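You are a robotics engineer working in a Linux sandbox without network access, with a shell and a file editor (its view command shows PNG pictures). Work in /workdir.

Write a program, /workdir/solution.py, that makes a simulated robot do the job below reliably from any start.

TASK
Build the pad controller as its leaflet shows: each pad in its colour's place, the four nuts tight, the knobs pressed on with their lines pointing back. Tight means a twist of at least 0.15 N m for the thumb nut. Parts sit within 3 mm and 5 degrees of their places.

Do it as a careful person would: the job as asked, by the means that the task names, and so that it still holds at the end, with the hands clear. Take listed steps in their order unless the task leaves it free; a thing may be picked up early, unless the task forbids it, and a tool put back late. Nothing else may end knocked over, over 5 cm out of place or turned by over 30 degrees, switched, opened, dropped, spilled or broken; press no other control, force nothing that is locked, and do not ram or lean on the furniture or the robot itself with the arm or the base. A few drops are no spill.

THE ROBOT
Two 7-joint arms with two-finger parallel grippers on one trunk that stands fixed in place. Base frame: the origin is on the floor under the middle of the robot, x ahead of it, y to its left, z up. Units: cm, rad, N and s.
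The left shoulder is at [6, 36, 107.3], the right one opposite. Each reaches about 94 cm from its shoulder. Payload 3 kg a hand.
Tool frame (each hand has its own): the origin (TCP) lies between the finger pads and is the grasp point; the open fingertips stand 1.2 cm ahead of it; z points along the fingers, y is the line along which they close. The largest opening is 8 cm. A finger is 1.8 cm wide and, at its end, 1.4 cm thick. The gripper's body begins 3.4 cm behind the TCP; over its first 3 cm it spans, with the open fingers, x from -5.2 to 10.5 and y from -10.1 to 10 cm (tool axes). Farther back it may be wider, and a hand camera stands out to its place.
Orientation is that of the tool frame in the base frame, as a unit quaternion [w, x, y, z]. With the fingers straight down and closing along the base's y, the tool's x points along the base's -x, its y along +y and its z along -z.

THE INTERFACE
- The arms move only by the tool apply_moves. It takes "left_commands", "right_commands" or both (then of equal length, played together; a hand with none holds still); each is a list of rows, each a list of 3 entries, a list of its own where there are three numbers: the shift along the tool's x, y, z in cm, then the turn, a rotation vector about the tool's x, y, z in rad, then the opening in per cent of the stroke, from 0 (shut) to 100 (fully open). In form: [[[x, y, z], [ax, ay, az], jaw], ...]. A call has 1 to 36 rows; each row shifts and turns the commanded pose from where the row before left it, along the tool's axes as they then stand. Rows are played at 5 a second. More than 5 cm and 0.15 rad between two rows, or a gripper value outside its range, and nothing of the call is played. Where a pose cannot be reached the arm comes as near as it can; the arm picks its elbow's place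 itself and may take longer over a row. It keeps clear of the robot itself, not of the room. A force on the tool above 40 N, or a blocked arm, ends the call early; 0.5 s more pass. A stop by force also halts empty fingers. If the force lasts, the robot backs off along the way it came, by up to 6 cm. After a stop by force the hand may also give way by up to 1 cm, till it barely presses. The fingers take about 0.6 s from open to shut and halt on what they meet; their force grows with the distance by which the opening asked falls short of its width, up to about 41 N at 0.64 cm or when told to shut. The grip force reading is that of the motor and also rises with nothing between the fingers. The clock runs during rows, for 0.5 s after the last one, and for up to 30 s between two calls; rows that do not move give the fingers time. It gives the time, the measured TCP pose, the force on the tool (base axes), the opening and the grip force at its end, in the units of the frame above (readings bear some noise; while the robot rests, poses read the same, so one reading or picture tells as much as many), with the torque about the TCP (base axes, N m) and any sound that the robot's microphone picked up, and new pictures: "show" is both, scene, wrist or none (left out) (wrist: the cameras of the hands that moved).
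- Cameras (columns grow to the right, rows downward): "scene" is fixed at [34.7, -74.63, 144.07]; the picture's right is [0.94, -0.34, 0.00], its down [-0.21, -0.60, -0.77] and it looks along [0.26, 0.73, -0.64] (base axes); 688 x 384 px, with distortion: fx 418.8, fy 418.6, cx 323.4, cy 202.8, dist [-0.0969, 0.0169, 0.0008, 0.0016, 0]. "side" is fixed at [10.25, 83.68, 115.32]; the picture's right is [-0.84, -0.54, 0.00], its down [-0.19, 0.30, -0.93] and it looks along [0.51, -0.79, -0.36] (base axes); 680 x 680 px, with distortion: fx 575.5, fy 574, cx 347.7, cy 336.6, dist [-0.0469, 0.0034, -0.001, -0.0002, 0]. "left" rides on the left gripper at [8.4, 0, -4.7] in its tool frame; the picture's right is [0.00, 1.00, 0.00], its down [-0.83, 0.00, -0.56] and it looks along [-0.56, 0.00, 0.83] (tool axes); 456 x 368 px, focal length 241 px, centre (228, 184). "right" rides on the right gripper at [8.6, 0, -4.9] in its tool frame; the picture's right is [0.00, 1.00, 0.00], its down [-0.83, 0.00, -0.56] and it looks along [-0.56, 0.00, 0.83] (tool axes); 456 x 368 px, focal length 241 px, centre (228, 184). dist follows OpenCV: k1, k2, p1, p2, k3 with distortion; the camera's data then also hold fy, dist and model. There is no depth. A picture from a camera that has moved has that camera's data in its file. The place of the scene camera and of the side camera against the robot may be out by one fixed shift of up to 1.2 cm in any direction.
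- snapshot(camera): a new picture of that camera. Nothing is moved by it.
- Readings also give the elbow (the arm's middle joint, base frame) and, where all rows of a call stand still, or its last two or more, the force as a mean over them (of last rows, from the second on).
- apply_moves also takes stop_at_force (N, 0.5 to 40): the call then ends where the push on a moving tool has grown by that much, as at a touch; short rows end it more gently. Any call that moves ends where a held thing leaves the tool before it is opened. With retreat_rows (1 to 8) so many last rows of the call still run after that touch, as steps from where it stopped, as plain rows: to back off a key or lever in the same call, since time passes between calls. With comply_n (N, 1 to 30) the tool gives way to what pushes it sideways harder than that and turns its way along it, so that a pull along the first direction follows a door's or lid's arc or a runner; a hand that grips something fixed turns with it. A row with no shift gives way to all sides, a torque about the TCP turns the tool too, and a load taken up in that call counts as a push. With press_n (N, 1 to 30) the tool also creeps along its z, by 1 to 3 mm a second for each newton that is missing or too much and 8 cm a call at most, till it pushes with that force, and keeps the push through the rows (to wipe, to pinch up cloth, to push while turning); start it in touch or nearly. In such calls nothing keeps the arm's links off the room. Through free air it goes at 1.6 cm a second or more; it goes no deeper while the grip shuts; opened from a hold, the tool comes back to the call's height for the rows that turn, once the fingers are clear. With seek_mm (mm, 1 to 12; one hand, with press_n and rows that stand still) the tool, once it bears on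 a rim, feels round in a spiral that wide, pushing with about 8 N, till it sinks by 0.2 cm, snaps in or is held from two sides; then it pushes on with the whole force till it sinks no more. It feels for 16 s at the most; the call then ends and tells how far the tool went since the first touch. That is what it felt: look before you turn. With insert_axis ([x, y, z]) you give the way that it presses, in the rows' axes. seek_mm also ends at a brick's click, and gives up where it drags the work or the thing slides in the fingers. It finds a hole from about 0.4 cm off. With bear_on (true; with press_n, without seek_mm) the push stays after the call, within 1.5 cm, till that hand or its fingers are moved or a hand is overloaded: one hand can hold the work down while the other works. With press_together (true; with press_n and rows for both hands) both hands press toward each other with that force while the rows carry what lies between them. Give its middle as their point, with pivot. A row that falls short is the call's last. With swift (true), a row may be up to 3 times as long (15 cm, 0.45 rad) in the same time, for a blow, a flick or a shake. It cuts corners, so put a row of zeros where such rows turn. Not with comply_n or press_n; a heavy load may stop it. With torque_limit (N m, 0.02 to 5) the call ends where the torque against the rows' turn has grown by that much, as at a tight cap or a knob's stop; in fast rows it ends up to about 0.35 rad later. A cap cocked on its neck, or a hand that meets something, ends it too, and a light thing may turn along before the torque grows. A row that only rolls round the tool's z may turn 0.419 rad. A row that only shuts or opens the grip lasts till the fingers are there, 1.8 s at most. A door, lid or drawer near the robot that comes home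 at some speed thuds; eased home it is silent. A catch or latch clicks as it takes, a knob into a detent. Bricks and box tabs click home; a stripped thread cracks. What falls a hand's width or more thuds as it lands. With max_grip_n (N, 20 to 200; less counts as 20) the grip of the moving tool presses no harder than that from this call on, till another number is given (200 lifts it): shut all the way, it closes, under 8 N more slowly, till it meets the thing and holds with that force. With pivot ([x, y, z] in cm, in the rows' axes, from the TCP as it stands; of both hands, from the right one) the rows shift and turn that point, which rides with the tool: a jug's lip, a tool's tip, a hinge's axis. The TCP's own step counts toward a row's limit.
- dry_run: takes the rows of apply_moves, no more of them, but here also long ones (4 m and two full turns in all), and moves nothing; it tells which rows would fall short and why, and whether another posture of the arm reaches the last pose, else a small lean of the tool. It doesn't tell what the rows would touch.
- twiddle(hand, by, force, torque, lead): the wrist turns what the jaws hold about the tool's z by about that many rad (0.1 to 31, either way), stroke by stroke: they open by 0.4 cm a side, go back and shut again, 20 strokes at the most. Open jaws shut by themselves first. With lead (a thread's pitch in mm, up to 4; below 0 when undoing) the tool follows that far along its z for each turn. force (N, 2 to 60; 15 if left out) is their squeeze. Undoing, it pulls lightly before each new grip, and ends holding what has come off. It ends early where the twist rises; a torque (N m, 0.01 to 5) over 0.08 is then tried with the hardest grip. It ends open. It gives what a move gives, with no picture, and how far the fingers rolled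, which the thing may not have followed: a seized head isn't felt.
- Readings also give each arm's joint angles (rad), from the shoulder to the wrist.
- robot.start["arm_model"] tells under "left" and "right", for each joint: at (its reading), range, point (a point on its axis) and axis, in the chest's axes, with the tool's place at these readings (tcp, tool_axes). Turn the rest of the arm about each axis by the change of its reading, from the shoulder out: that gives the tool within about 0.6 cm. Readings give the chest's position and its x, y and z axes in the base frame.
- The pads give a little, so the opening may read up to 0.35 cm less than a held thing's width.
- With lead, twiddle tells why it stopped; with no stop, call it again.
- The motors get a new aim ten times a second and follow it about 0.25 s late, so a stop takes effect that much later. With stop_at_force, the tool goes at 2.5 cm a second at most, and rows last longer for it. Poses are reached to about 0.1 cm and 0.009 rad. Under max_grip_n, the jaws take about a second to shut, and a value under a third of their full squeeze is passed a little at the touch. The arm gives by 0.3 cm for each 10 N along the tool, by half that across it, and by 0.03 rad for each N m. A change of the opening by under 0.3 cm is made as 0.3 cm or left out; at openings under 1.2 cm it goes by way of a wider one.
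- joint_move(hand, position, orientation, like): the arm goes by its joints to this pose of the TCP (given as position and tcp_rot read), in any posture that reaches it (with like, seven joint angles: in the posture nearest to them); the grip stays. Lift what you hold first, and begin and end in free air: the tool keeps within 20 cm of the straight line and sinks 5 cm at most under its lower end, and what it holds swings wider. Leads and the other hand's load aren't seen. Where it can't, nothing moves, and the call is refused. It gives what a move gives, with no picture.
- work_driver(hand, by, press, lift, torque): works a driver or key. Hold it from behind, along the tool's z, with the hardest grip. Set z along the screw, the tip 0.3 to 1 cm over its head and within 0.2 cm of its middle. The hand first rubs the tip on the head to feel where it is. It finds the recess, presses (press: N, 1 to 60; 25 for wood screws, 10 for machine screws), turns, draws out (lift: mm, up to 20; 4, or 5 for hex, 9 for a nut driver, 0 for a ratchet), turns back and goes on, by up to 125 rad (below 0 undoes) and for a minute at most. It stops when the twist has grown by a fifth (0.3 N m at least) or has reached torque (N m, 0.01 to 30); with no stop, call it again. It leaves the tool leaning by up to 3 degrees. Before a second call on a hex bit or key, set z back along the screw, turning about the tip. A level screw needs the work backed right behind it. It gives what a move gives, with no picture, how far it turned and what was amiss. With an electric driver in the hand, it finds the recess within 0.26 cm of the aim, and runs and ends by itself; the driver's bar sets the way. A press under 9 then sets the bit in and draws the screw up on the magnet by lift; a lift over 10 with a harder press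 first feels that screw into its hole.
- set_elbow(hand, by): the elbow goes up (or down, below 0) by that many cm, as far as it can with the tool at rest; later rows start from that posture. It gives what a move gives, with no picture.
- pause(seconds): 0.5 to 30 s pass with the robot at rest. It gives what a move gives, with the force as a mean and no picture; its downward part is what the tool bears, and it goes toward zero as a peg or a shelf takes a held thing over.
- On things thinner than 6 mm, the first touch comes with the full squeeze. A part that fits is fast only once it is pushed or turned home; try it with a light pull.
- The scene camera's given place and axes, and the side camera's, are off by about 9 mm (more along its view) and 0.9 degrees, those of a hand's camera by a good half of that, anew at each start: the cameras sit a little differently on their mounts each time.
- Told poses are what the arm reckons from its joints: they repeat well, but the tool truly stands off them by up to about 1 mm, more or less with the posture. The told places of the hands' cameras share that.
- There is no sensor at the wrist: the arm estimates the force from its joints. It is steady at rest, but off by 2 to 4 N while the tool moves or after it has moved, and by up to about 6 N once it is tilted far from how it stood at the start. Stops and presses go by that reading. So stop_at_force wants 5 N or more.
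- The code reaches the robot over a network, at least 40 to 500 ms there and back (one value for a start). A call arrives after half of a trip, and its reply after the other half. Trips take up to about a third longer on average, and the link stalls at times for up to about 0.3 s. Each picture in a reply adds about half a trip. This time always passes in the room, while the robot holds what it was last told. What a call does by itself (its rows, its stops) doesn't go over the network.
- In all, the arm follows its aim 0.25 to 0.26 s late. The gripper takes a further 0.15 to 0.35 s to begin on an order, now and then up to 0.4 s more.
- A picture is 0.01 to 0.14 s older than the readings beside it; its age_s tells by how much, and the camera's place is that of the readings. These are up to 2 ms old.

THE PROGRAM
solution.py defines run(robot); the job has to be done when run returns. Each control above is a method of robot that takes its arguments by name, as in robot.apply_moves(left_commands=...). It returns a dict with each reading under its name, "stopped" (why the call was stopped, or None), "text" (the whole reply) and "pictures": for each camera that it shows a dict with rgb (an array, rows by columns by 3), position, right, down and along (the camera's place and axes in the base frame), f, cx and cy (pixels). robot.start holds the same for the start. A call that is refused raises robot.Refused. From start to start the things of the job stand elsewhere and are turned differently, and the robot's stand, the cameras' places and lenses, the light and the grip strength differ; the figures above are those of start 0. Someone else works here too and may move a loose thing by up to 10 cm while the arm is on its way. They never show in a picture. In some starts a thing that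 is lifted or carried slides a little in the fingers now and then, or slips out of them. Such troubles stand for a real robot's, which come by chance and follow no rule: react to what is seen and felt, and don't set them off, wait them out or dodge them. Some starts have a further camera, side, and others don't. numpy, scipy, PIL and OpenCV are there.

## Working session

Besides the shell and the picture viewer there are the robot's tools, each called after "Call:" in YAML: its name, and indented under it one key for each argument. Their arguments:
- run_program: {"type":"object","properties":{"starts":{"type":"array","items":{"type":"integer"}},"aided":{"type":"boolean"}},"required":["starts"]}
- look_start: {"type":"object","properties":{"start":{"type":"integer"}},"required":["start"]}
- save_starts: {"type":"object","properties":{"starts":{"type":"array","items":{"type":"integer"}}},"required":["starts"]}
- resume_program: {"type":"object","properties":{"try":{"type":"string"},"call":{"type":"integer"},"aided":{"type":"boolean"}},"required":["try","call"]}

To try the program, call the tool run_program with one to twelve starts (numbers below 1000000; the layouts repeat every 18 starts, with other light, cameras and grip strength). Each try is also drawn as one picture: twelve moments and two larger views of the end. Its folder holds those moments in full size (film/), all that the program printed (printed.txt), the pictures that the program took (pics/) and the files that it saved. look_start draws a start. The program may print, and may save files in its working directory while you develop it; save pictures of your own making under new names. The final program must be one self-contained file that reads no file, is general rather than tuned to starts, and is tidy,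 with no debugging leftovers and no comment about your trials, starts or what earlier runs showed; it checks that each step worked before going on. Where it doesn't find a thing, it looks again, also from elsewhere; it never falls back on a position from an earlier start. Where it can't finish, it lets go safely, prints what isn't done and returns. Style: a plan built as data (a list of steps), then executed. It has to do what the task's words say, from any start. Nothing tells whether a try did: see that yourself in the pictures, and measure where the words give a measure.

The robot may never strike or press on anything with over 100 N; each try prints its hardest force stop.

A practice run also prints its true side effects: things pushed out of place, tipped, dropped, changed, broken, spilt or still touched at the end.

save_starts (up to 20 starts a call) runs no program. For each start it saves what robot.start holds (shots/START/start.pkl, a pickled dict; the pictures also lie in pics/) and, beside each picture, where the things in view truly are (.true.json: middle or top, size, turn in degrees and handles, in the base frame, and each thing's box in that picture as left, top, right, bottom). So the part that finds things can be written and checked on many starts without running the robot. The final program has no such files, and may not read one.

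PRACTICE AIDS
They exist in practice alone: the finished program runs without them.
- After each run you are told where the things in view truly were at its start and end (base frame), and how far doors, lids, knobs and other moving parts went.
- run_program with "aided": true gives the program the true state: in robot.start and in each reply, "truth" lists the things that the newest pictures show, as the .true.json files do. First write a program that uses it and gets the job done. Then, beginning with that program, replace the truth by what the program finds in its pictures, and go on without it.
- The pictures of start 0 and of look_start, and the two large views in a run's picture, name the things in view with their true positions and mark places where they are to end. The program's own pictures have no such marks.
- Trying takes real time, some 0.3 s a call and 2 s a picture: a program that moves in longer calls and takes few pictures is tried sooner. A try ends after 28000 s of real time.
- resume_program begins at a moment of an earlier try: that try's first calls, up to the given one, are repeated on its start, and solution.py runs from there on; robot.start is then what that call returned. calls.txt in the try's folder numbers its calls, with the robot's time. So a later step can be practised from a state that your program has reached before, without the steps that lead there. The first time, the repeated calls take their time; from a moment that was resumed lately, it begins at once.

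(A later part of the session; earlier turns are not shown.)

```bash
cd /workdir; cat src/e_scene.py
```

```text
# ---------------------------------------------------------------- what is known of the table

class Scene:
    def __init__(self):
        self.poses = {}  # of base, board and plate
        self.laid = []  # the sheets that lie on the base
        self.mounted = {}  # the small parts in their places, by their places in the kit
        self.loose = []
        self.front = 0.0  # the x at which the things on the table begin
        self.bare = np.zeros(BENCH.places.shape[:2], bool)  # where the table was last seen to be empty
        self.low = np.zeros(self.bare.shape, bool)  # where nothing tall stands

    def set_pose(self, name, pose):
        """Takes note of a pose, and moves along what is assembled with that thing."""
        assembly = ["base", *self.laid]
        if name in assembly:
            change = pose @ inverse(self.poses[name])
            change = level_pose(*(pose[:2, 3] - turn([0, 0, yaw_of(change)])[:2, :2] @ self.poses[name][:2, 3]), 0,
                                yaw_of(change))
            self.poses.update({other: change @ self.poses[other] for other in assembly})
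            for part in self.mounted.values():
                part.pose = change @ part.pose
        else:
            self.poses[name] = pose

    def seat_of(self, name):
        return moved(self.poses["base"], [0, 0, SEAT[name]])

    def solids(self, without=None):
        """The base and the sheets as convex solids."""
        return [carry(pose, box(middle, half, -FLOOR_HEIGHT if name == "base" else -0.2, top))
                for name, pose in self.poses.items() if name != without for middle, half, top in BLOCKS[name]]

    def mounted_solids(self, margin=0.0):
        return [part.solid(margin) for part in self.mounted.values()]

    def solids_on(self, name):
        """The parts that stand on a sheet and may hide its edges."""
        return [part.solid() for part in self.mounted.values() if (part.name in PADS) == (name == "board")]

    def pin_under(self, part):
        """The stud that a nut stands on, or the shaft that a knob stands on."""
        spots = {"nut": STUDS, "knob": SHAFTS}.get(part.name, []) if "plate" in self.laid and part.upright else []
        return next((spot for spot in spots if apart(carry(self.poses["plate"], [*spot, 0]), part.place) < 0.6), None)

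    def ground(self, place):
        """The height at which a small part would lie at this place."""
        return max([TABLE] + [pose[2, 3] for name, pose in self.poses.items()
                              if (abs(carry(inverse(pose), [*place[:2], pose[2, 3]])[:2]) < SHEET).all()])

    def is_on_base(self, place, margin=0.0):
        return (abs(carry(inverse(self.poses["base"]), place)[:2]) < np.add(SHEET, margin)).all()

    def sightings(self, picture):
        """The loose parts that the picture shows in full, taken to stand upright."""
        free = (picture.free() > 0) & ~picture.cover(self.mounted_solids(0.15))
        known = picture.shows("wood", "brass", "orange") | picture.cover(self.solids())
        rim = grown(picture.free() == 0, 3)
        masks = part_masks(picture)
        for name, mask in [*masks.items(), ("nut", masks["yellow"])]:
            for contour in cv2.findContours(np.uint8(mask & free), cv2.RETR_EXTERNAL, cv2.CHAIN_APPROX_NONE)[0]:
                pixels, kind = contour[:, 0] + 0.5, KINDS[name]
                if len(pixels) < 16 or cv2.contourArea(contour) < 0.75 * cv2.contourArea(cv2.convexHull(contour)):
                    continue
                ground = self.ground(picture.on_level(pixels.mean(axis=0), TABLE + 2))
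                outline = np.float32(picture.on_level(pixels, ground + 0.55 * kind.height)[:, :2])
                (x, y), sizes, angle = cv2.minAreaRect(outline)
                if not (kind.areas[0] < cv2.contourArea(outline) < kind.areas[1] and max(sizes) < 2.6 * min(sizes)):
                    continue
                inside = cv2.fillPoly(np.zeros(mask.shape, np.uint8), [contour], 1) > 0
                if not rim[inside].any() and known[grown(inside, 13) & ~grown(inside, 7)].mean() > 0.5:
                    found = fit_part(Part(name, level_pose(x, y, ground, np.radians(angle))), [picture], (4, 3, 2, 1.5))
                    holed = name in PADS and not mask[~grown(~inside, 9)].all()
                    yield Part(name, found.pose, int(found.share < 0.6) + int(found.share < 0.3) + int(holed))

    def note(self, pictures, first=False):
        """Brings the loose parts and the maps up to date. But at first, a part that turns up anew is in doubt."""
        fresh, bare, in_view = [], False, False
        for picture in pictures:
            parts = list(self.sightings(picture))
            fresh += [(100 * part.doubts + np.linalg.norm(part.place - picture.eye[:3, 3]), part) for part in parts]
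            free, low = picture.free(), picture.shows("wood", "brass", "orange") & ~picture.woodwork
            solids = self.solids() + self.mounted_solids(0.4) + [part.solid(0.4) for part in parts]
            low = free * ~grown(opened(~(low | grown(picture.cover(solids), 7)), 3), 3)
            self.low |= sample(low, BENCH.pixels(picture, TABLE + 3.5)) > 0
            pixels = BENCH.pixels(picture, TABLE + 0.6)
            near = np.linalg.norm(BENCH.places - picture.eye[:2, 3], axis=-1) < picture.eye[2, 3] - TABLE
            in_view |= near & (sample(free, pixels) > 0)
            bare |= near & (sample((picture.shows("wood") & ~picture.woodwork) * free, pixels) > 0)
        self.bare = np.where(in_view, ~opened(~bare, 2), self.bare)
        inner, earlier, self.loose = BENCH.clearance(~in_view), [] if first else self.loose, []
        for _, part in sorted(fresh, key=lambda pair: pair[0]):
            if not any(part.is_near(other, 1.7) for other in self.loose):
                known = next((other for other in earlier if part.is_near(other, 1.7 if other.doubts else 0.7)), None)
                if known is None:
                    part.doubts += not first
                elif part.doubts == 0 or known.doubts:
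                    known.pose = part.pose
                self.loose.append(known or part)
        self.loose += [part for part in earlier if BENCH.read(inner, part.place) < 3.5
                       and not any(part.is_near(other, 1.7) for other in self.loose)]

    def relief(self, without=None):
        """How high things stand, leaving out one part or sheet."""
        heights = np.where(self.bare, 0, TRESTLE_HEIGHT)
        if isinstance(without, Part):
            heights[BENCH.outline(without.solid(0.45))] = 0
        parts = [part for part in [*self.loose, *self.mounted.values()] if part is not without and not part.doubts]
        for solid in self.solids(without) + [part.solid() for part in parts]:
            heights = np.maximum(heights, BENCH.outline(solid) * (solid[:, 2].max() - TABLE))
        heights[opened(~self.low, 6) & (BENCH.places[..., 0] > self.front)] = 28
        return Relief(heights)


class Relief:
    def __init__(self, heights):
        self.heights, self.distances = heights, {}

    def clearance(self, points):
        """For each point, how far it is from anything that reaches its height; below 0 inside."""
        heights = points[..., 2] - TABLE
        levels = np.floor(np.clip(heights, 0, 7) / 0.25) * 0.25
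        clearance = np.where(heights < 0.1, 3 * (heights - 0.6), 99.0)
        for level in np.unique(levels):
            if level not in self.distances:
                taken = self.heights > level
                self.distances[level] = BENCH.clearance(taken) - BENCH.clearance(~taken) - BENCH.step / 2
            here = (levels == level) & (heights < self.heights.max())
            clearance[here] = np.minimum(clearance[here], BENCH.read(self.distances[level], points[here]))
        return clearance

    def crowding(self, poses, opening, load=None, headroom=0.0):
        """For each tool pose, by how many cm the gripper and its load come nearer to things than they should."""
        flank = [(0, TIP), (1.4, TIP), (1.5, 0.2), (1.6, -0.9), (2.3, -2.2)]
        fingers = [(x, side * (opening / 2 + out), z) for x in (-0.9, 0, 0.9) for side in (-1, 1) for out, z in flank]
        bar = corners((-5, -1, 3.5), np.linspace(-10, 10, 9), (-3.4, -10))
        body = np.vstack([bar, corners((6, 8.5, 10.5), (-2, 2), (-3.4, -7.5)), corners((-5, 5), (-5, 5), (-17, -26))])
        groups = [(fingers, 0.6, 0), (body, 1.8, 0.5)] + ([] if load is None else [(load, 0.6, 0)])
        return np.maximum(0, np.max([
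            margin - self.clearance(np.stack([carry(pose, points) for pose in poses]) - [0, 0, sag + headroom]).min(1)
            for points, margin, sag in groups], axis=0))
```

```bash
cd /workdir; cat src/f_moves.py
```

```text
# ---------------------------------------------------------------- looking, fetching and carrying

Choice = namedtuple("Choice", "cost pose opening width", defaults=[None])  # width: of what a grip is to close on
SURVEY = [(55, 42, -0.45), (55, 12, -0.45), (68, 12, 0), (70, 42, 0)]  # x, y (towards the hand's side) and lean
LEANS = (0, 0.15, 0.3, 0.38, -0.15, -0.3, -0.45, -0.6, -0.75)  # below 0, the camera is on the upper side
SECOND_SURVEY = [(47, 27, -0.5), (58, -3, -0.3), (74, 27, 0.1), (62, 55, -0.3)]


def load_solid(load):
    """Points of what a hand holds, in the tool's frame."""
    if load.name in KINDS:
        return Part(load.name, load.pose).solid()
    return carry(load.pose, corners(*(np.linspace(-half, half, 9) for half in SHEET), (-0.2,)))


def grips(part, tips):
    """Ways to take a part with the fingertips that high over what it lies on; the nearer to its axis, the better."""
    kind, axis, ground = KINDS[part.name], part.pose[:3, 2], part.solid()[:, 2].min()
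    upward = axis / axis[2] if abs(axis[2]) > 0.6 else np.array([0, 0, 1])
    spins = around(4 if part.name in PADS else 24 if part.upright else 48)
    ways = -np.stack([np.cos(spins), np.sin(spins)], axis=1) @ part.pose[:3, :2].T
    spans = [(spin, way, kind.width) for spin, way in zip(spins, ways) if abs(way[2]) < abs(ways[:, 2]).min() + 0.03]
    spans += [(0, side * axis, kind.height) for side in (-1, 1) if abs(axis[2]) < 0.25]
    for (spin, way, width), lean, room, raised in product(spans, LEANS, (1.7, 0.9), (0, 0.4)):
        height = ground + min(tips + raised, kind.height - 0.65) + 0.55 * np.cos(lean) + 0.9 * abs(np.sin(lean))
        pose = tool_pose(part.place + max(0, height - part.place[2]) * upward, np.arctan2(-way[0], way[1]), lean)
        slant = np.arccos(np.clip(-pose[:3, 2] @ axis, -1, 1))
        if part.upright:
            askew = abs(wrap(spin)) if part.name == "knob" else 0
            cost = (3 + slant if lean else 0) + (2 if askew > 0.3 else askew)
        else:
            cost = 4 * slant + (2 + abs(lean)) * (width != kind.width)
        cost += 0.5 * (room < 1) + 2 * raised + 3 * sum(abs(pose[:3, 1] @ snag) > 0.9 for snag in part.snags)
        yield Choice(cost, nudged(pose, [0, 0, 0.55 - TIP, 0, 0, 0]), width + room, width)


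class Worker:
    def __init__(self, robot):
        self.hands = [Hand(robot, "left"), Hand(robot, "right")]
        self.scene = Scene()
        self.safe = None  # where parts may be set down
        self.kept_clear = np.zeros(BENCH.places.shape[:2], bool)

    def other(self, hand):
        return self.hands[1 - self.hands.index(hand)]

    def nearest_hand(self, place):
        return min(self.hands, key=lambda hand: apart(hand.shoulder, place))

    def hand_for(self, place):
        """Of the hands that reach a place, the one that is nearer to it now; else that with the nearer shoulder."""
        hands = [hand for hand in self.hands if hand.reaches(place)] or [self.nearest_hand(place)]
        return min(hands, key=lambda hand: apart(hand.pose[:3, 3], place))

    def choose(self, hand, choices, relief=None):
        """Of the choices, the cheapest once strain, crowding and the wrist's turn are counted in."""
        relief, yaw = relief or self.scene.relief(), hand.split(hand.aim)[6]
        best = Choice(np.inf, None, None)
        for choice in sorted(choices, key=lambda choice: choice.cost):
            if choice.cost >= best.cost:
                break
            cost = choice.cost + 10 * hand.strain(choice.pose) + 0.03 * abs(hand.split(choice.pose)[6] - yaw)
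            if cost < best.cost:
                crowding = relief.crowding([choice.pose], choice.opening)[0]
                cost += crowding * (3 + 4 * crowding)
                best = min(best, choice._replace(cost=cost), key=lambda choice: choice.cost)
        return best

    def route(self, hand, goal):
        """The lowest way to the goal that is clear."""
        relief = self.scene.relief(hand.load and hand.load.name)
        start, load, best = hand.aim, hand.load and load_solid(hand.load), (np.inf, None)
        for lift, bend in product((0, 1.5, 3, 5, 8, 30), (0, 9, 18)):
            cost = 0.03 * lift + 0.01 * bend
            if cost < best[0]:
                low = max(start[2, 3], goal[2, 3])
                top = max(low, min(low + lift, TABLE + 31))
                route = [moved(pose, [-back, 0, top - pose[2, 3]])
                         for pose, back in ((start, 0), (hand.between(start, goal, 0.5), bend), (goal, 0))] + [goal]
                way = list(hand.way(route, 1.5))
                cost += (relief.crowding(way, max(hand.jaw, hand.width), load, 0.7) ** 2).sum()
                cost += sum(max(0, hand.strain(pose) - 2) for pose in way[::4])
                best = min(best, (cost, route), key=lambda pair: pair[0])
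        return best[1]

    def travel(self, hand, goal, alone=True):
        """Goes to the goal once the other hand has made room; from a fresh posture where the arm can't follow."""
        if alone:
            self.park(self.other(hand))
        step = 2.5 if hand.load else 3.5
        if not hand.is_wound():
            with suppress(Shortfall):
                return hand.go(*self.route(hand, goal), step=step)
        hand.unwind()
        hand.go(*self.route(hand, goal), step=step)

    def park(self, hand):
        if np.linalg.norm(hand.miss(hand.home)[:3]) > 2:
            self.travel(hand, hand.home, alone=False)

    def look(self, hand, target, distance=24, lean=-0.6, yaw=None):
        """A picture of the target, from straight above unless another lean is asked for or needed."""
        hand.jaw, firm = 8.0, 0.1 if yaw is None else 1.0
        yaw = hand.split(hand.aim)[6] if yaw is None else yaw
        views = [Choice(firm * abs(wrap(turned)) + 4 * more, view_pose(target, distance, yaw + turned, lean + more), 8)
                 for turned, more in product(around(16), (0, 0.2, 0.4, 0.6))]
        self.travel(hand, self.choose(hand, views).pose)
        return hand.picture()

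    def sweep(self, views):
        """Pictures of the whole table."""
        pictures = []
        for hand in self.hands:
            self.park(self.other(hand))
            self.park(hand)
            hand.jaw = 8.0
            for x, y, lean in views:
                hand.go(tool_pose([x, y * hand.side, TABLE + 30], 0, lean))
                pictures.append(hand.picture())
            hand.go(hand.home)
        return pictures

    def choose_part(self, name, target):
        """The part of that name which is best taken to the target, and the hand for it."""
        def cost(pair):
            hand, part = pair
            detour = 25 * (not hand.reaches(part.pose[:3, 3])) + 12 * (not hand.reaches(target))
            return (detour + 100 * part.doubts + apart(part.place, target) + 0.05 * apart(hand.pose[:3, 3], part.place)
                    + 2 * max(0, apart(hand.shoulder, part.place) - 76))

        for views, doubts in ((None, 1), (SURVEY, 2), (SECOND_SURVEY, 4)):
            if views:
                self.scene.note(self.sweep(views))
            parts = [part for part in self.scene.loose if part.name == name and part.doubts <= doubts
                     and BENCH.read(BENCH.clearance(self.safe), part.place) < 18]
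            if parts:
                return min(product(self.hands, parts), key=cost)
        raise Trouble(f"no {name} is to be found")

    def examine(self, hand, part):
        """Looks at a part from above, and from more sides if it is in doubt; whether it is there."""
        scene = self.scene
        pictures, earlier = [self.look(hand, part.place)], scene.loose
        scene.note(pictures)
        if part not in scene.loose:
            for other in scene.loose:
                if other not in earlier and other.is_near(part, 12):
                    other.doubts = max(1, other.doubts - 1)
            return False
        if part.doubts or fit_part(part, pictures).share < 0.6:
            yaw = hand.easy_yaw(part.place)
            pictures += [self.look(hand, part.place, 18, 0, yaw + turned) for turned in (-2.0, 0, 2.0)]
            found = fit_any_way(part, pictures, scene.ground(part.place))
            if found.share < 0.55:
                scene.loose.remove(part)
                return False
            part.pose, part.doubts = found.pose, 1
            if part.upright and abs(found.pose[2, 3] - TABLE) < 0.2:
                part.pose, part.doubts = level_pose(*found.pose[:2, 3], TABLE, yaw_of(found.pose)), 0
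        return True

    def pick(self, hand, part, tips=0.4):
        grip = self.choose(hand, grips(part, tips if part.upright else 0.25), self.scene.relief(part))
        hand.jaw = grip.opening
        self.travel(hand, nudged(grip.pose, [0, 0, -3.5, 0, 0, 0]))
        found = fit_part(part, [hand.picture()], (8, 6, 4, 3, 2))
        seen = Part(part.name, found.pose)
        if found.share < 0.35 or not part.is_near(seen, 0.7):
            part.doubts = 1
            raise Trouble(f"the {part.name} isn't as it was seen")
        turned = wrap(yaw_of(found.pose) - yaw_of(part.pose)) * (part.upright and part.name != "nut")
        pose, part.pose = swung(grip.pose, np.r_[seen.place - part.place, 0, 0, turned]), found.pose
        hand.go(nudged(pose, [0, 0, -2.2, 0, 0, 0]), step=1.5)
        arrived = hand.play(pose, step=0.5, rest=1, stop_at_force=12)
        if arrived:
            hand.set_jaw(0, max_grip_n=20 if part.name in PADS else 200)
        if not arrived or abs(hand.width - grip.width) > (0.5 if part.doubts else 0.3):
            hand.release(grip.opening)
            part.doubts, part.snags = 1, (*part.snags, pose[:3, 1])
            raise Trouble(f"the fingers didn't close on the {part.name}")
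        self.scene.loose.remove(part)
        held = inverse(pose) @ part.pose
        held[[0, 2], 3] = (inverse(hand.pose) @ part.pose)[[0, 2], 3]
        hand.load = Load(part.name, held, hand.width)
        hand.go(moved(hand.aim, [0, 0, 1]), step=0.5, rest=0)

    def free_spot(self, hand, receiver):
        """A place on the table with room for the fingers, near the hand and best within the receiver's reach."""
        room = BENCH.clearance((self.scene.relief().heights > 0) | self.kept_clear)
        costs = np.linalg.norm(BENCH.places - hand.pose[:2, 3], axis=-1) + 25 * np.maximum(0, 4.6 - room)
        costs += 4 * np.maximum(0, 13 - BENCH.clearance(self.scene.relief().heights > 4)) + 1000 * ~self.safe
        for arm, weight in ((hand, 30), (receiver, 8), (self.other(receiver), 0.5)):
            costs += weight * np.maximum(0, np.linalg.norm(BENCH.places - arm.shoulder[:2], axis=-1) - 74.5)
        return np.r_[BENCH.places.reshape(-1, 2)[costs.argmin()], TABLE]

    def set_aside(self, hand, receiver):
        """Puts the part that the hand holds on the table, as upright as can be, and so that the receiver can take it."""
        spot, load = self.free_spot(hand, receiver), hand.load
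        lowest = np.vstack([load_solid(load), corners((-0.9, 0.9), (-2.4, 2.4), (TIP + 0.15,))])
        choices = []
        for yaw, lean in product(around(24), LEANS):
            pose = tool_pose(spot, yaw, lean)
            part = Part(load.name, pose @ load.pose)
            awkward = load.name == "knob" and abs(wrap(yaw_of(part.pose) + np.pi / 2 - receiver.easy_yaw(spot))) > 2.2
            pose = moved(pose, [*(spot - part.place)[:2], TABLE - carry(pose, lowest)[:, 2].min()])
            choices.append(Choice(8 * tilt_of(part.pose) + awkward, pose, hand.width + 1))
        pose = self.choose(hand, choices).pose
        self.travel(hand, moved(pose, [0, 0, 1.6]))
        hand.lower(moved(pose, [0, 0, -0.1]), 0.35)
        part = Part(load.name, hand.pose @ load.pose)
        yaw, doubts = yaw_of(part.pose), int(tilt_of(part.pose) > 0.1)
        self.scene.loose.append(Part(load.name, level_pose(*spot, yaw), doubts))
        hand.release(hand.width + 1)

    def fetch(self, name, target, tips=0.4):
        """Takes up a part in a grip that suits the target, setting it down on the way where that is needed."""
        for _ in range(14):
            hand, part = self.choose_part(name, target)
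            if not self.examine(hand, part):
                continue
            self.pick(hand, part, tips if hand.reaches(target) else 0.4)
            held = hand.load.pose
            if hand.reaches(target) and not part.doubts and held[2, 2] < -0.995 and (name != "knob" or held[0, 1] < -0.95):
                return hand
            self.set_aside(hand, hand if hand.reaches(target) else self.other(hand))
        raise Trouble(f"no {name} could be taken up as it is needed")

    def retrieve(self, hand, name, place):
        """Looks for a part that has fallen near this place, and takes it off the controller if it lies there."""
        scene, tried = self.scene, [part for part in self.scene.loose if not part.doubts]
        for distance, lean, yaw in ((26, -0.6, None), (26, -0.1, 1.5), (26, -0.1, -1.5)):
            scene.note([self.look(hand, [*place[:2], TABLE + 2], distance, lean, yaw and hand.easy_yaw(place) + yaw)])
            parts = [part for part in scene.loose if part.name == name and part not in tried and apart(part.place, place) < 25]
            for part in sorted(parts, key=lambda part: 10 * part.doubts + apart(part.place, place))[:3]:
                tried.append(part)
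                hand = self.hand_for(part.place)
                if not self.examine(hand, part):
                    continue
                if spot := scene.pin_under(part):
                    scene.loose.remove(part)
                    scene.mounted[spot] = Part(name, part.pose)
                elif scene.is_on_base(part.place, 2):
                    self.pick(hand, part)
                    self.set_aside(hand, hand)
                return
```

```bash
cd /workdir; cat src/g_job.py
```

```text
# ---------------------------------------------------------------- the steps of the job

class Builder(Worker):
    def __init__(self, robot):
        super().__init__(robot)
        self.done = set()  # the goals of the plan that have been reached
        self.overview = []  # the first pictures
        self.order = None  # the pads' colours, pocket by pocket
        self.trestles = {}  # where the sheets lay at first
        self.fallen = []  # the small parts that have been lost, where they were last known
        self.stray = set()  # the sheets that have been let go where they don't belong

    def survey(self, _):
        """Finds everything, and learns how the hands' cameras sit."""
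        scene, pictures = self.scene, []
        for hand in self.hands:
            hand.go(moved(hand.aim, [0, 0, max(0, hand.home[2, 3] - hand.aim[2, 3])]), hand.home)
        for views in (SURVEY, SECOND_SURVEY):
            pictures += self.sweep(views)
            for hand in self.hands:
                hand.lens.gains = white_balance([picture for picture in pictures if picture.lens is hand.lens])
            heights = {"base": FLOOR_HEIGHT, **{name: TRESTLE_HEIGHT + THICKNESS[name] for name in THICKNESS}}
            matches = {name: match_stencil(name, pictures, TABLE + height) for name, height in heights.items()}
            if min(score for _, score in matches.values()) > 0.55:
                break
        else:
            raise Trouble("base, board and plate aren't all to be found")
        scene.poses = {name: pose for name, (pose, _) in matches.items()}
        self.take_stock(pictures)
        for hand in self.hands:
            pictures.append(self.calibrate(hand, pictures))
        base = fit(SHAPES["base"], scene.poses["base"], pictures, LEVEL, (6, 4, 3, 2), tone=hues).pose
        scene.poses["base"] = facing_front(base, pictures)
        self.take_stock(pictures)
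        self.overview, self.trestles = pictures, {name: scene.poses[name] for name in THICKNESS}

    def take_stock(self, pictures):
        scene = self.scene
        scene.low[:] = False
        scene.note(pictures, first=True)
        scene.loose = [part for part in scene.loose if scene.ground(part.place) == TABLE]
        places = np.vstack([part.place for part in scene.loose if not part.doubts] + scene.solids())
        self.safe, scene.front = BENCH.outline(places), places[:, 0].min()

    def calibrate(self, hand, earlier):
        """Fits the camera's place on its mount, and the table's height, on the sheet that lies nearest."""
        name = min(THICKNESS, key=lambda name: apart(self.scene.poses[name][:3, 3], hand.shoulder))
        for _ in range(3):
            pictures = [self.look(hand, self.scene.poses[name][:3, 3], 27, -0.45, -1.2 * hand.side)]
            pose = match_stencil(name, pictures, self.scene.poses[name][2, 3])[0]
            self.scene.poses[name] = pose = fit(SHAPES[name], pose, pictures, LEVEL, (10, 8, 6, 4)).pose
            for yaw in (-3.0, -1.5, 0.0):
                self.travel(hand, tool_pose(pose[:3, 3] + [0, 0, 6], yaw * hand.side))
                pictures.append(hand.picture())
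            hand.lens.error = np.zeros(6)
            found = fit(SHAPES[name], pose, pictures, UPRIGHT, (16, 12, 10, 8, 6, 4, 3, 2, 1.5), calibrate=True)
            if found.share > 0.8:
                rise = TABLE + TRESTLE_HEIGHT + THICKNESS[name] - found.pose[2, 3]
                self.scene.poses[name] = moved(found.pose, [0, 0, rise])
                hand.rise, hand.aim = hand.rise + rise, moved(hand.aim, [0, 0, rise])
                for picture in earlier + pictures:
                    picture.tool = moved(picture.tool, [0, 0, rise * (picture.lens is hand.lens)])
                return pictures[0]
        raise Trouble(f"the {hand.name} camera couldn't be calibrated")

    def read_leaflet(self, _):
        base = self.scene.poses["base"]
        votes = Counter(order for picture in self.overview for order in leaflet_orders(picture, base))
        for x, y in product((6, -6, 16, -16), (15, 22)):
            if votes and votes.most_common(1)[0][1] >= max(2, 0.7 * votes.total()):
                self.order = votes.most_common(1)[0][0]
                return
            target = carry(base, [x, y, 2])
            votes.update(leaflet_orders(self.look(self.nearest_hand(target), target, 27, 0, yaw_of(base) + np.pi / 2), base))
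        raise Trouble("the leaflet can't be read")

    def measure(self, hand):
        """Measures where the base and what lies on it stand, as this hand sees it."""
        scene = self.scene
        name = ["base", *scene.laid][-1]
        for _ in range(2):
            pose = scene.poses[name]
            pictures = [self.look(hand, pose[:3, 3], 23, -0.15, yaw_of(pose) + np.pi / 2 + yaw) for yaw in (-0.7, 0, 0.7)]
            hidden, tone = scene.solids_on(name), hues if name == "base" else np.asarray
            found = fit(SHAPES[name], pose, pictures, LEVEL, (8, 6, 4, 3, 2), hidden, tone=tone)
            if found.share > 0.6:
                scene.set_pose(name, found.pose)
                if name != "plate":
                    studs = fit(stud_shape(1.1, 2.1), moved(found.pose, [0, 0, -SEAT.get(name, 0)]), pictures, LEVEL,
                                (3, 2, 1.5), tone=dimmed)
                    scene.poses["base"] = studs.pose if studs.share > 0.6 else scene.poses["base"]
                return pictures
            match = match_stencil(name, pictures, pose[2, 3])[0]
            scene.set_pose(name, level_pose(*match[:3, 3], yaw_of(pose) + wrap(yaw_of(match) - yaw_of(pose), np.pi)))
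        raise Trouble(f"the {name} isn't to be found")

    def within_reach(self, base, spare):
        """Whether each part can be fitted by a hand if the base stands there."""
        scene = self.scene
        carriers = [self.nearest_hand(scene.poses[name][:3, 3]) for name in THICKNESS if name not in scene.laid]
        places = carry(base, [(*spot, 1) for spot in STUDS + SHAFTS + POCKETS])
        room = BENCH.read(BENCH.clearance(scene.relief().heights > 20), places).min()
        return (all(hand.reaches(base[:3, 3], spare) for hand in carriers) and room > 8.5 + spare
                and all(any(hand.reaches(place, spare) for hand in self.hands) for place in places))

    def draw_base(self, _):
        """Where the base stands too far off, clears the table before it and draws it near by its front studs."""
        scene = self.scene
        for _ in range(3):
            base = scene.poses["base"]
            if self.within_reach(base, 0):
                return
            pull = next((pull for pull in np.arange(1, 22, 0.5)
                         if self.within_reach(base @ level_pose(0, -pull, 0), 0.8)), 22)
            self.clear(carry(base, box((0, -pull / 2 - 1), (14.8, 8.6 + pull / 2), 0, 0)))
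            self.measure(self.hands[0])
            self.drag(pull)
            self.measure(self.hands[0])
        raise Trouble("the base is out of reach")

    def clear(self, area):
        """Moves the parts that lie before the base out of this area."""
        scene, self.kept_clear = self.scene, BENCH.outline(area)
        middle, checked = carry(scene.poses["base"], [0, -12, 0]), False
        for _ in range(20):
            parts = [part for part in scene.loose if part.doubts < 2 and BENCH.read(self.kept_clear, part.solid()).any()
                     and carry(inverse(scene.poses["base"]), part.place)[1] < -6]
            if parts:
                hand, checked = self.nearest_hand(parts[0].place), False
                if self.examine(hand, parts[0]):
                    self.pick(hand, parts[0])
                    self.set_aside(hand, hand)
            elif checked:
                return
            else:
                scene.note([self.look(self.nearest_hand(middle), middle, 30)])
                checked = True
        raise Trouble("the table before the base couldn't be cleared")

    def drag(self, pull):
        base = self.scene.poses["base"]
        holds = [base @ tool_pose([*stud, 2.4], yaw) for stud, yaw in zip(STUDS[2:], (0, np.pi))]
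        for hand, hold in zip(self.hands, holds):
            hand.jaw = 3.0
            self.travel(hand, moved(hold, [0, 0, 3]), alone=hand is self.hands[0])
        try:
            for hand, hold in zip(self.hands, holds):
                if not hand.play(hold, step=0.5, rest=1, stop_at_force=12):
                    raise Trouble("the fingers met something beside a stud")
            for hand in self.hands:
                hand.set_jaw(0, max_grip_n=200)
            if any(not 0.25 < hand.width < 0.7 for hand in self.hands):
                raise Trouble("the fingers didn't close on the studs")
            for _ in range(4):
                move_together(self.hands, -pull / 4 * base[:3, 1], 0.7)
                if any(np.linalg.norm(hand.miss(hand.aim)[:3]) > 0.5 for hand in self.hands):
                    break
            self.scene.set_pose("base", moved(base, [*(self.hands[0].pose - holds[0])[:2, 3], 0]))
        finally:
            for hand in self.hands:
                hand.release(3.0)
            self.kept_clear[:] = False

    def locate_sheet(self, hand, name):
        """Finds a sheet on its trestle or, failing that, wherever and however it lies."""
        scene, shape = self.scene, SHAPES[name]
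        pictures = [self.look(hand, scene.poses[name][:3, 3], 27, -0.4)]
        found = fit(shape, scene.poses[name], pictures, LEVEL, (8, 6, 4, 3, 2))
        for _ in range(0 if found.share > 0.75 and name not in self.stray else 3):
            pose = match_stencil(name, pictures[-2:], TABLE + 2.5)[0]
            pictures = [self.look(hand, pose[:3, 3], 29, lean, hand.easy_yaw(pose[:3, 3]) + turned)
                        for lean, turned in ((-0.3, -1.2), (-0.3, 1.2), (-0.6, 0))]
            pose = match_stencil(name, pictures[-1:], TABLE + 2.5)[0]
            starts = [nudged(pose, [0, 0, rise, *tilt, 0]) for rise in (-1.5, 0, 1.5)
                      for tilt in ((0, 0), (0.2, 0), (-0.2, 0), (0, 0.12), (0, -0.12))]
            found = max((fit(shape, start, pictures, ANY, (14, 10, 8, 6, 4, 3, 2)) for start in starts),
                        key=lambda found: found.count)
            if found.share > 0.55:
                break
        if found.share <= 0.55:
            raise Trouble(f"the {name} isn't to be found")
        scene.poses[name] = found.pose

    def pick_sheet(self, hand, name):
        """Takes a sheet by the rib between its two middle back pockets or windows."""
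        scene = self.scene
        height, width = {"board": (1.23, 0.97), "plate": (0.8, 1.19)}[name]
        relief, choices = scene.relief(name), []
        for yaw in (np.pi / 2, -np.pi / 2):
            grip = tool_pose([0, 0, height], yaw)
            placed = self.choose(hand, [Choice(0, scene.seat_of(name) @ grip, 2)], relief)
            choices.append(Choice(placed.cost, scene.poses[name] @ grip, 2.25))
        grip = self.choose(hand, choices, relief)
        held, hand.jaw = inverse(grip.pose) @ scene.poses[name], grip.opening
        self.travel(hand, nudged(grip.pose, [0, 0, -3.5, 0, 0, 0]))
        found = fit(SHAPES[name], scene.poses[name], [hand.picture()], UPRIGHT, (8, 6, 4, 3, 2))
        if found.share < 0.5:
            raise Trouble(f"the {name} isn't as it was seen")
        scene.poses[name], pose = found.pose, found.pose @ inverse(held)
        hand.settle(nudged(pose, [0, 0, height - 1.8, 0, 0, 0]), 0.1)
        hand.lower(moved(pose, [0, 0, -0.25 * (name == "board")]), 0.35)
        hand.ease_off(0.12 * (name == "board"))
        hand.set_jaw(0, max_grip_n=200)
        if abs(hand.width - width) > 0.25:
            hand.release(grip.opening)
            self.stray.add(name)
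            raise Trouble(f"the fingers didn't close on the {name}")
        held[2, 3] = (inverse(hand.pose) @ found.pose)[2, 3]
        hand.load = Load(name, held, hand.width)
        self.stray.discard(name)
        hand.go(moved(hand.aim, [0, 0, 2.5 if scene.is_on_base(pose[:3, 3], 10) else 1]), step=0.3, rest=0)

    def check_sheet_in_hand(self, hand):
        picture, load = hand.picture(), hand.load
        starts = [nudged(picture.tool @ load.pose, [0, 0, -slide, 0, 0, 0]) for slide in (0, 0.4)]
        found = max((fit(SHAPES[load.name], start, [picture], ANY, (10, 7, 5, 3, 2)) for start in starts),
                    key=lambda found: found.count)
        if found.share < 0.6:
            raise Trouble(f"the {load.name} isn't in the fingers as it should be")
        hand.load = load._replace(pose=inverse(picture.tool) @ found.pose)

    def put_back(self, hand):
        """Lays the sheet that the hand holds on its trestle."""
        name = hand.load.name
        pose = self.trestles[name] @ inverse(hand.load.pose)
        self.travel(hand, moved(pose, [0, 0, 1.5]))
        hand.lower(moved(pose, [0, 0, -0.2]), 0.35)
        self.scene.poses[name] = self.trestles[name]
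        hand.release(hand.width + 0.6)

    def lay_sheet(self, name):
        scene = self.scene
        hand = self.nearest_hand(self.trestles[name][:3, 3])
        self.check_pads(list(scene.mounted), self.measure(hand))
        self.locate_sheet(hand, name)
        self.pick_sheet(hand, name)
        seat = scene.seat_of(name)
        over = 2.45 + THICKNESS[name] + SEAT["board"] * (name == "plate") - SEAT[name]
        self.travel(hand, moved(seat @ inverse(hand.load.pose), [0, 0, over + 1.0]))
        self.check_sheet_in_hand(hand)
        pose = seat @ inverse(hand.load.pose)
        hand.settle(moved(pose, [0, 0, over + 0.15]))
        # A sheet drops the last bit of the way: the fingertips would meet the pads, or pinch the board on the floor.
        pose[2, 3] = scene.poses["board"][2, 3] + KINDS["red"].height + TIP if name == "plate" else pose[2, 3] + 0.2
        for radius in (0.08, 0.13, 0.18, 0.24):
            if hand.lower(moved(pose, [0, 0, -0.05])) < 0.25:
                break
            hand.wiggle(pose, radius, radius / 16)
        scene.poses[name] = hand.pose @ hand.load.pose
        self.stray.add(name)
        hand.release(hand.width + 0.6)
        pictures = [hand.picture(), self.look(hand, seat[:3, 3], 20, -0.1, yaw_of(seat) + np.pi / 2 + 0.7)]
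        found = fit(SHAPES[name], seat, pictures, ANY, (12, 8, 5, 3, 2))
        if found.share < 0.6 or not self.accept_sheet(name, found.pose):
            raise Trouble(f"the {name} doesn't lie flat on the base")

    def accept_sheet(self, name, pose):
        """Takes a sheet as laid if, at this pose, it lies flat in its seat."""
        seat, rim = self.scene.seat_of(name), box((0, 0), SHEET, 0, 0)
        if (abs(carry(pose, rim) - carry(seat, rim)) > [1.5, 1.5, 0.3]).any():
            return False
        self.scene.poses[name] = level_pose(*pose[:2, 3], seat[2, 3], yaw_of(pose))
        self.scene.laid.append(name)
        self.stray.discard(name)
        self.done.add(name)
        return True

    def bring_over(self, hand, spot, height, yaws):
        """Holds the part over its spot on the top sheet; returns the pose that the part is to have there."""
        scene, name = self.scene, self.scene.laid[-1]
        poses = [scene.poses[name] @ level_pose(*spot, 0, yaw) @ inverse(hand.load.pose) for yaw in yaws]
        pose = self.choose(hand, [Choice(0, pose, hand.width + 0.3) for pose in poses]).pose
        target = inverse(scene.poses[name]) @ pose @ hand.load.pose
        self.travel(hand, moved(pose, [0, 0, height]))
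        picture = hand.picture()
        self.check_in_hand(hand, picture)
        hidden = [carry(picture.tool, load_solid(hand.load)), *scene.solids_on(name)]
        found = fit(SHAPES[name], scene.poses[name], [picture], UPRIGHT, (8, 6, 4, 3, 2), hidden)
        if found.share < 0.5 or abs(found.pose[2, 3] - scene.poses[name][2, 3]) > 0.3:
            raise Trouble(f"the {name} isn't where it was")
        scene.set_pose(name, found.pose)
        return found.pose @ target

    def check_in_hand(self, hand, picture):
        """Sees how far the part has slid in the fingers, and how a knob's line points."""
        load = hand.load
        starts = [Part(load.name, moved(picture.tool @ load.pose, [0, 0, -slide])) for slide in (0, 0.3, 0.6, 0.9)]
        found = max((fit_part(start, [picture], (4, 3, 2), (2, 5) if load.name == "knob" else (2,)) for start in starts),
                    key=lambda found: found.count)
        if found.share > 0.5:
            hand.load = load._replace(pose=inverse(picture.tool) @ found.pose)

    def fit_on(self, hand, target, over, rest):
        """Lowers the held part from a height over its target till it rests no more than that far above it."""
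        hand.settle(moved(target @ inverse(hand.load.pose), [0, 0, over]))
        for radius in (0.12, 0.2, 0.3, None):
            if hand.lower(moved(target @ inverse(hand.load.pose), [0, 0, -0.1]), 0.35) < rest + 0.1:
                return
            self.check_in_hand(hand, hand.picture())
            if (hand.pose @ hand.load.pose)[2, 3] < target[2, 3] + rest:
                return
            if radius:
                hand.wiggle(target @ inverse(hand.load.pose), radius, 0.03)
        raise Trouble(f"the {hand.load.name} doesn't go into its place")

    def inspect(self, hand, spot):
        """Looks at the nut or knob on a spot from two sides; returns how high it stands over the plate."""
        scene, part = self.scene, self.scene.mounted[spot]
        plate, easy, pictures = scene.poses["plate"], hand.easy_yaw(part.place), []
        hand.jaw = 4.0
        for turned in sorted((-1.5, 1.5), key=lambda turned: abs(easy + turned - hand.split(hand.aim)[6])):
            self.travel(hand, tool_pose(carry(plate, [*spot, 6]), easy + turned))
            pictures.append(hand.picture())
        starts = [Part(part.name, plate @ level_pose(*spot, rise)) for rise in (0, 0.5)]
        found = max((fit_part(start, pictures, (8, 6, 4, 3, 2), UPRIGHT) for start in starts), key=lambda found: found.count)
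        if found.share < 0.45 or scene.pin_under(Part(part.name, found.pose)) != spot:
            self.fallen.append(scene.mounted.pop(spot))
            raise Trouble(f"the {part.name} isn't in its place")
        part.pose = found.pose
        return found.pose[2, 3] - plate[2, 3]

    def check_pads(self, pockets, pictures):
        """Makes sure that the pads' colours show where their tops should be."""
        for pocket in pockets:
            pad = self.scene.mounted[pocket]
            top = carry(pad.pose, corners(*[np.linspace(-1.25, 1.25, 11)] * 2, (1.5,)))
            shown = np.hstack([sample(np.uint8(part_masks(picture)[pad.name]), picture.project(top)[None])
                               [sample(picture.free(), picture.project(top)[None]) > 0] for picture in pictures])
            if shown.sum() < 0.88 * len(shown):
                self.fallen.append(self.scene.mounted.pop(pocket))
                self.done.discard(pocket)
                raise Trouble(f"a {pad.name} pad doesn't sit in its pocket")

    def seat_pad(self, pocket):
        scene, colour = self.scene, self.order[POCKETS.index(pocket)]
        neighbours = [np.subtract(spot, pocket) for spot in scene.mounted if apart(spot, pocket) < 5]
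        hemmed_in = all(any(abs(step[axis]) > 1 for step in neighbours) for axis in (0, 1))
        hand = self.fetch(colour, carry(scene.poses["board"], [*pocket, 0]), 0.8 if hemmed_in else 0.4)
        pad = Part(colour, self.bring_over(hand, pocket, 2.7, around(4)))
        self.fit_on(hand, pad.pose, 1.65 if neighbours else 0.9, 0.17)
        hand.release(hand.width + 0.4)
        scene.mounted[pocket] = pad
        self.check_pads([pocket], [hand.picture()])

    def stroke(self, hand, place, by, grip):
        """Takes the nut whose foot is at this place afresh, and turns it on; the fingers slip once it is tight."""
        pose = tool_pose(place + [0, 0, 0.45 + TIP], hand.easy_yaw(place) + by / 2)
        hand.set_jaw(2.6)
        hand.roll(hand.split(hand.aim)[6] - hand.split(pose)[6])
        hand.go(pose, step=0.8)
        hand.set_jaw(0, max_grip_n=grip)
        if abs(hand.width - KINDS["nut"].width) > 0.25:
            hand.release(2.6)
            raise Trouble("the fingers didn't close on the nut")
        hand.roll(by)

    def screw_nut(self, stud):
        scene = self.scene
        seat = carry(scene.poses["plate"], [*stud, 0])
        if stud not in scene.mounted:
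            hand = self.fetch("nut", seat)
            nut = Part("nut", self.bring_over(hand, stud, 2.6, around(24)))
            self.fit_on(hand, nut.pose, 1.45, 0.75)
            scene.mounted[stud] = nut
            hand.release(2.8)
        hand = self.hand_for(seat)
        rise = self.inspect(hand, stud)
        seat[:2] = scene.mounted[stud].place[:2]
        for height in np.arange(np.clip(rise, 0, 0.55), -0.08, -PITCH * 4.6 / (2 * np.pi)):
            self.stroke(hand, seat + [0, 0, max(0, height)], 4.6, 20)
        hand.set_jaw(2.6, max_grip_n=200)
        tight = any(hand.twiddle(6, force=25, lead=10 * PITCH, torque=0.17) for _ in range(3))
        self.stroke(hand, seat, 1.6, 38)
        hand.release(2.8)
        if self.inspect(hand, stud) > 0.25 or not tight:
            raise Trouble("the nut isn't tight")

    def retake_knob(self, shaft):
        """Takes hold of a knob that stands on its shaft."""
        hand = self.hand_for(self.scene.mounted[shaft].place)
        self.inspect(hand, shaft)
        knob = self.scene.mounted[shaft].pose
        grips = [Choice(0, tool_pose(carry(knob, [0, 0, 0.5 + TIP]), yaw), 2.8) for yaw in around(24)]
        hand.jaw, pose = 2.8, self.choose(hand, grips).pose
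        self.travel(hand, moved(pose, [0, 0, 2.5]))
        hand.go(pose, step=0.5)
        hand.set_jaw(0, max_grip_n=200)
        if abs(hand.width - KINDS["knob"].width) > 0.3:
            hand.release(2.8)
            raise Trouble("the fingers didn't close on the knob")
        hand.load = Load("knob", inverse(hand.pose) @ knob, hand.width)
        return hand

    def press_knob(self, shaft):
        scene = self.scene
        if shaft in scene.mounted:
            hand, forces = self.retake_knob(shaft), [0]
        else:
            hand, forces = self.fetch("knob", carry(scene.poses["plate"], [*shaft, 0]), 0.5), [29, 33]
            self.fit_on(hand, moved(self.bring_over(hand, shaft, 2.8, [0]), [0, 0, 0.13]), 1.6, 0.4)
        scene.mounted.pop(shaft, None)
        for force in forces:
            if hand.press(force) or hand.tug():
                scene.mounted[shaft] = Part("knob", hand.pose @ hand.load.pose)
                return hand.release(3.0)
        raise Trouble("the knob isn't fast on its shaft")

    def unload(self, hand):
        """Takes note of what the hand has dropped, or puts down what it holds."""
        if hand.has_dropped():
            name, pose, hand.load = hand.load.name, hand.pose @ hand.load.pose, None
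            if name in KINDS:
                self.fallen.append(Part(name, pose))
            else:
                self.scene.poses[name] = pose
                self.stray.add(name)
        if hand.pose[2, 3] < TABLE + 6.5:
            hand.play(moved(hand.aim, [0, 0, np.clip(TABLE + 8 - hand.aim[2, 3], 0, 3)]), step=0.7)
        if hand.load and hand.load.name in KINDS:
            self.set_aside(hand, hand)
        elif hand.load:
            self.put_back(hand)

    def recover(self):
        """Frees the hands, and sees to whatever has fallen, has moved or lies where it doesn't belong."""
        for hand in self.hands:
            self.unload(hand)
        while self.fallen:
            part = self.fallen.pop()
            self.retrieve(self.nearest_hand(part.place), part.name, part.place)
        for name in list(self.stray):
            hand = self.nearest_hand(self.trestles[name][:3, 3])
            self.locate_sheet(hand, name)
            if not self.accept_sheet(name, self.scene.poses[name]):
                self.pick_sheet(hand, name)
                self.put_back(hand)
        if self.scene.laid:
            self.measure(self.nearest_hand(self.scene.poses["base"][:3, 3]))

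    def withdraw(self):
        """Leaves the hands empty and clear."""
        for hand, _ in product(self.hands, range(3)):
            with suppress(Trouble, hand.robot.Refused):
                self.unload(hand)
                self.park(hand)


Step = namedtuple("Step", "title action goal")
PLAN = [
    Step("find the parts", Builder.survey, "survey"),
    Step("read the leaflet", Builder.read_leaflet, "leaflet"),
    Step("bring the base within reach", Builder.draw_base, "base"),
    Step("lay the board on the base", Builder.lay_sheet, "board"),
    *(Step(f"seat pad {index + 1}", Builder.seat_pad, POCKETS[index]) for index in (0, 1, 2, 3, 4, 6, 7, 5)),
    Step("lay the face plate over the pads", Builder.lay_sheet, "plate"),
    *(Step(f"tighten nut {index + 1}", Builder.screw_nut, STUDS[index]) for index in (0, 3, 1, 2)),
    *(Step(f"press on knob {index + 1}", Builder.press_knob, shaft) for index, shaft in enumerate(SHAFTS)),
]


def run(robot):
    builder, failures, troubled = Builder(robot), Counter(), False
    while (pending := [step for step in PLAN if step.goal not in builder.done]) and failures[pending[0].goal] < 8:
        step = pending[0]
        try:
            if troubled:
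                builder.recover()
            else:
                step.action(builder, step.goal)
                builder.done.add(step.goal)
            troubled = False
        except (Trouble, robot.Refused) as trouble:
            print(f"{step.title}: {trouble}")
            failures[step.goal] += 1
            troubled = True
    builder.withdraw()
    print("Not done: " + "; ".join(step.title for step in pending) if pending else "The controller is built.")
```

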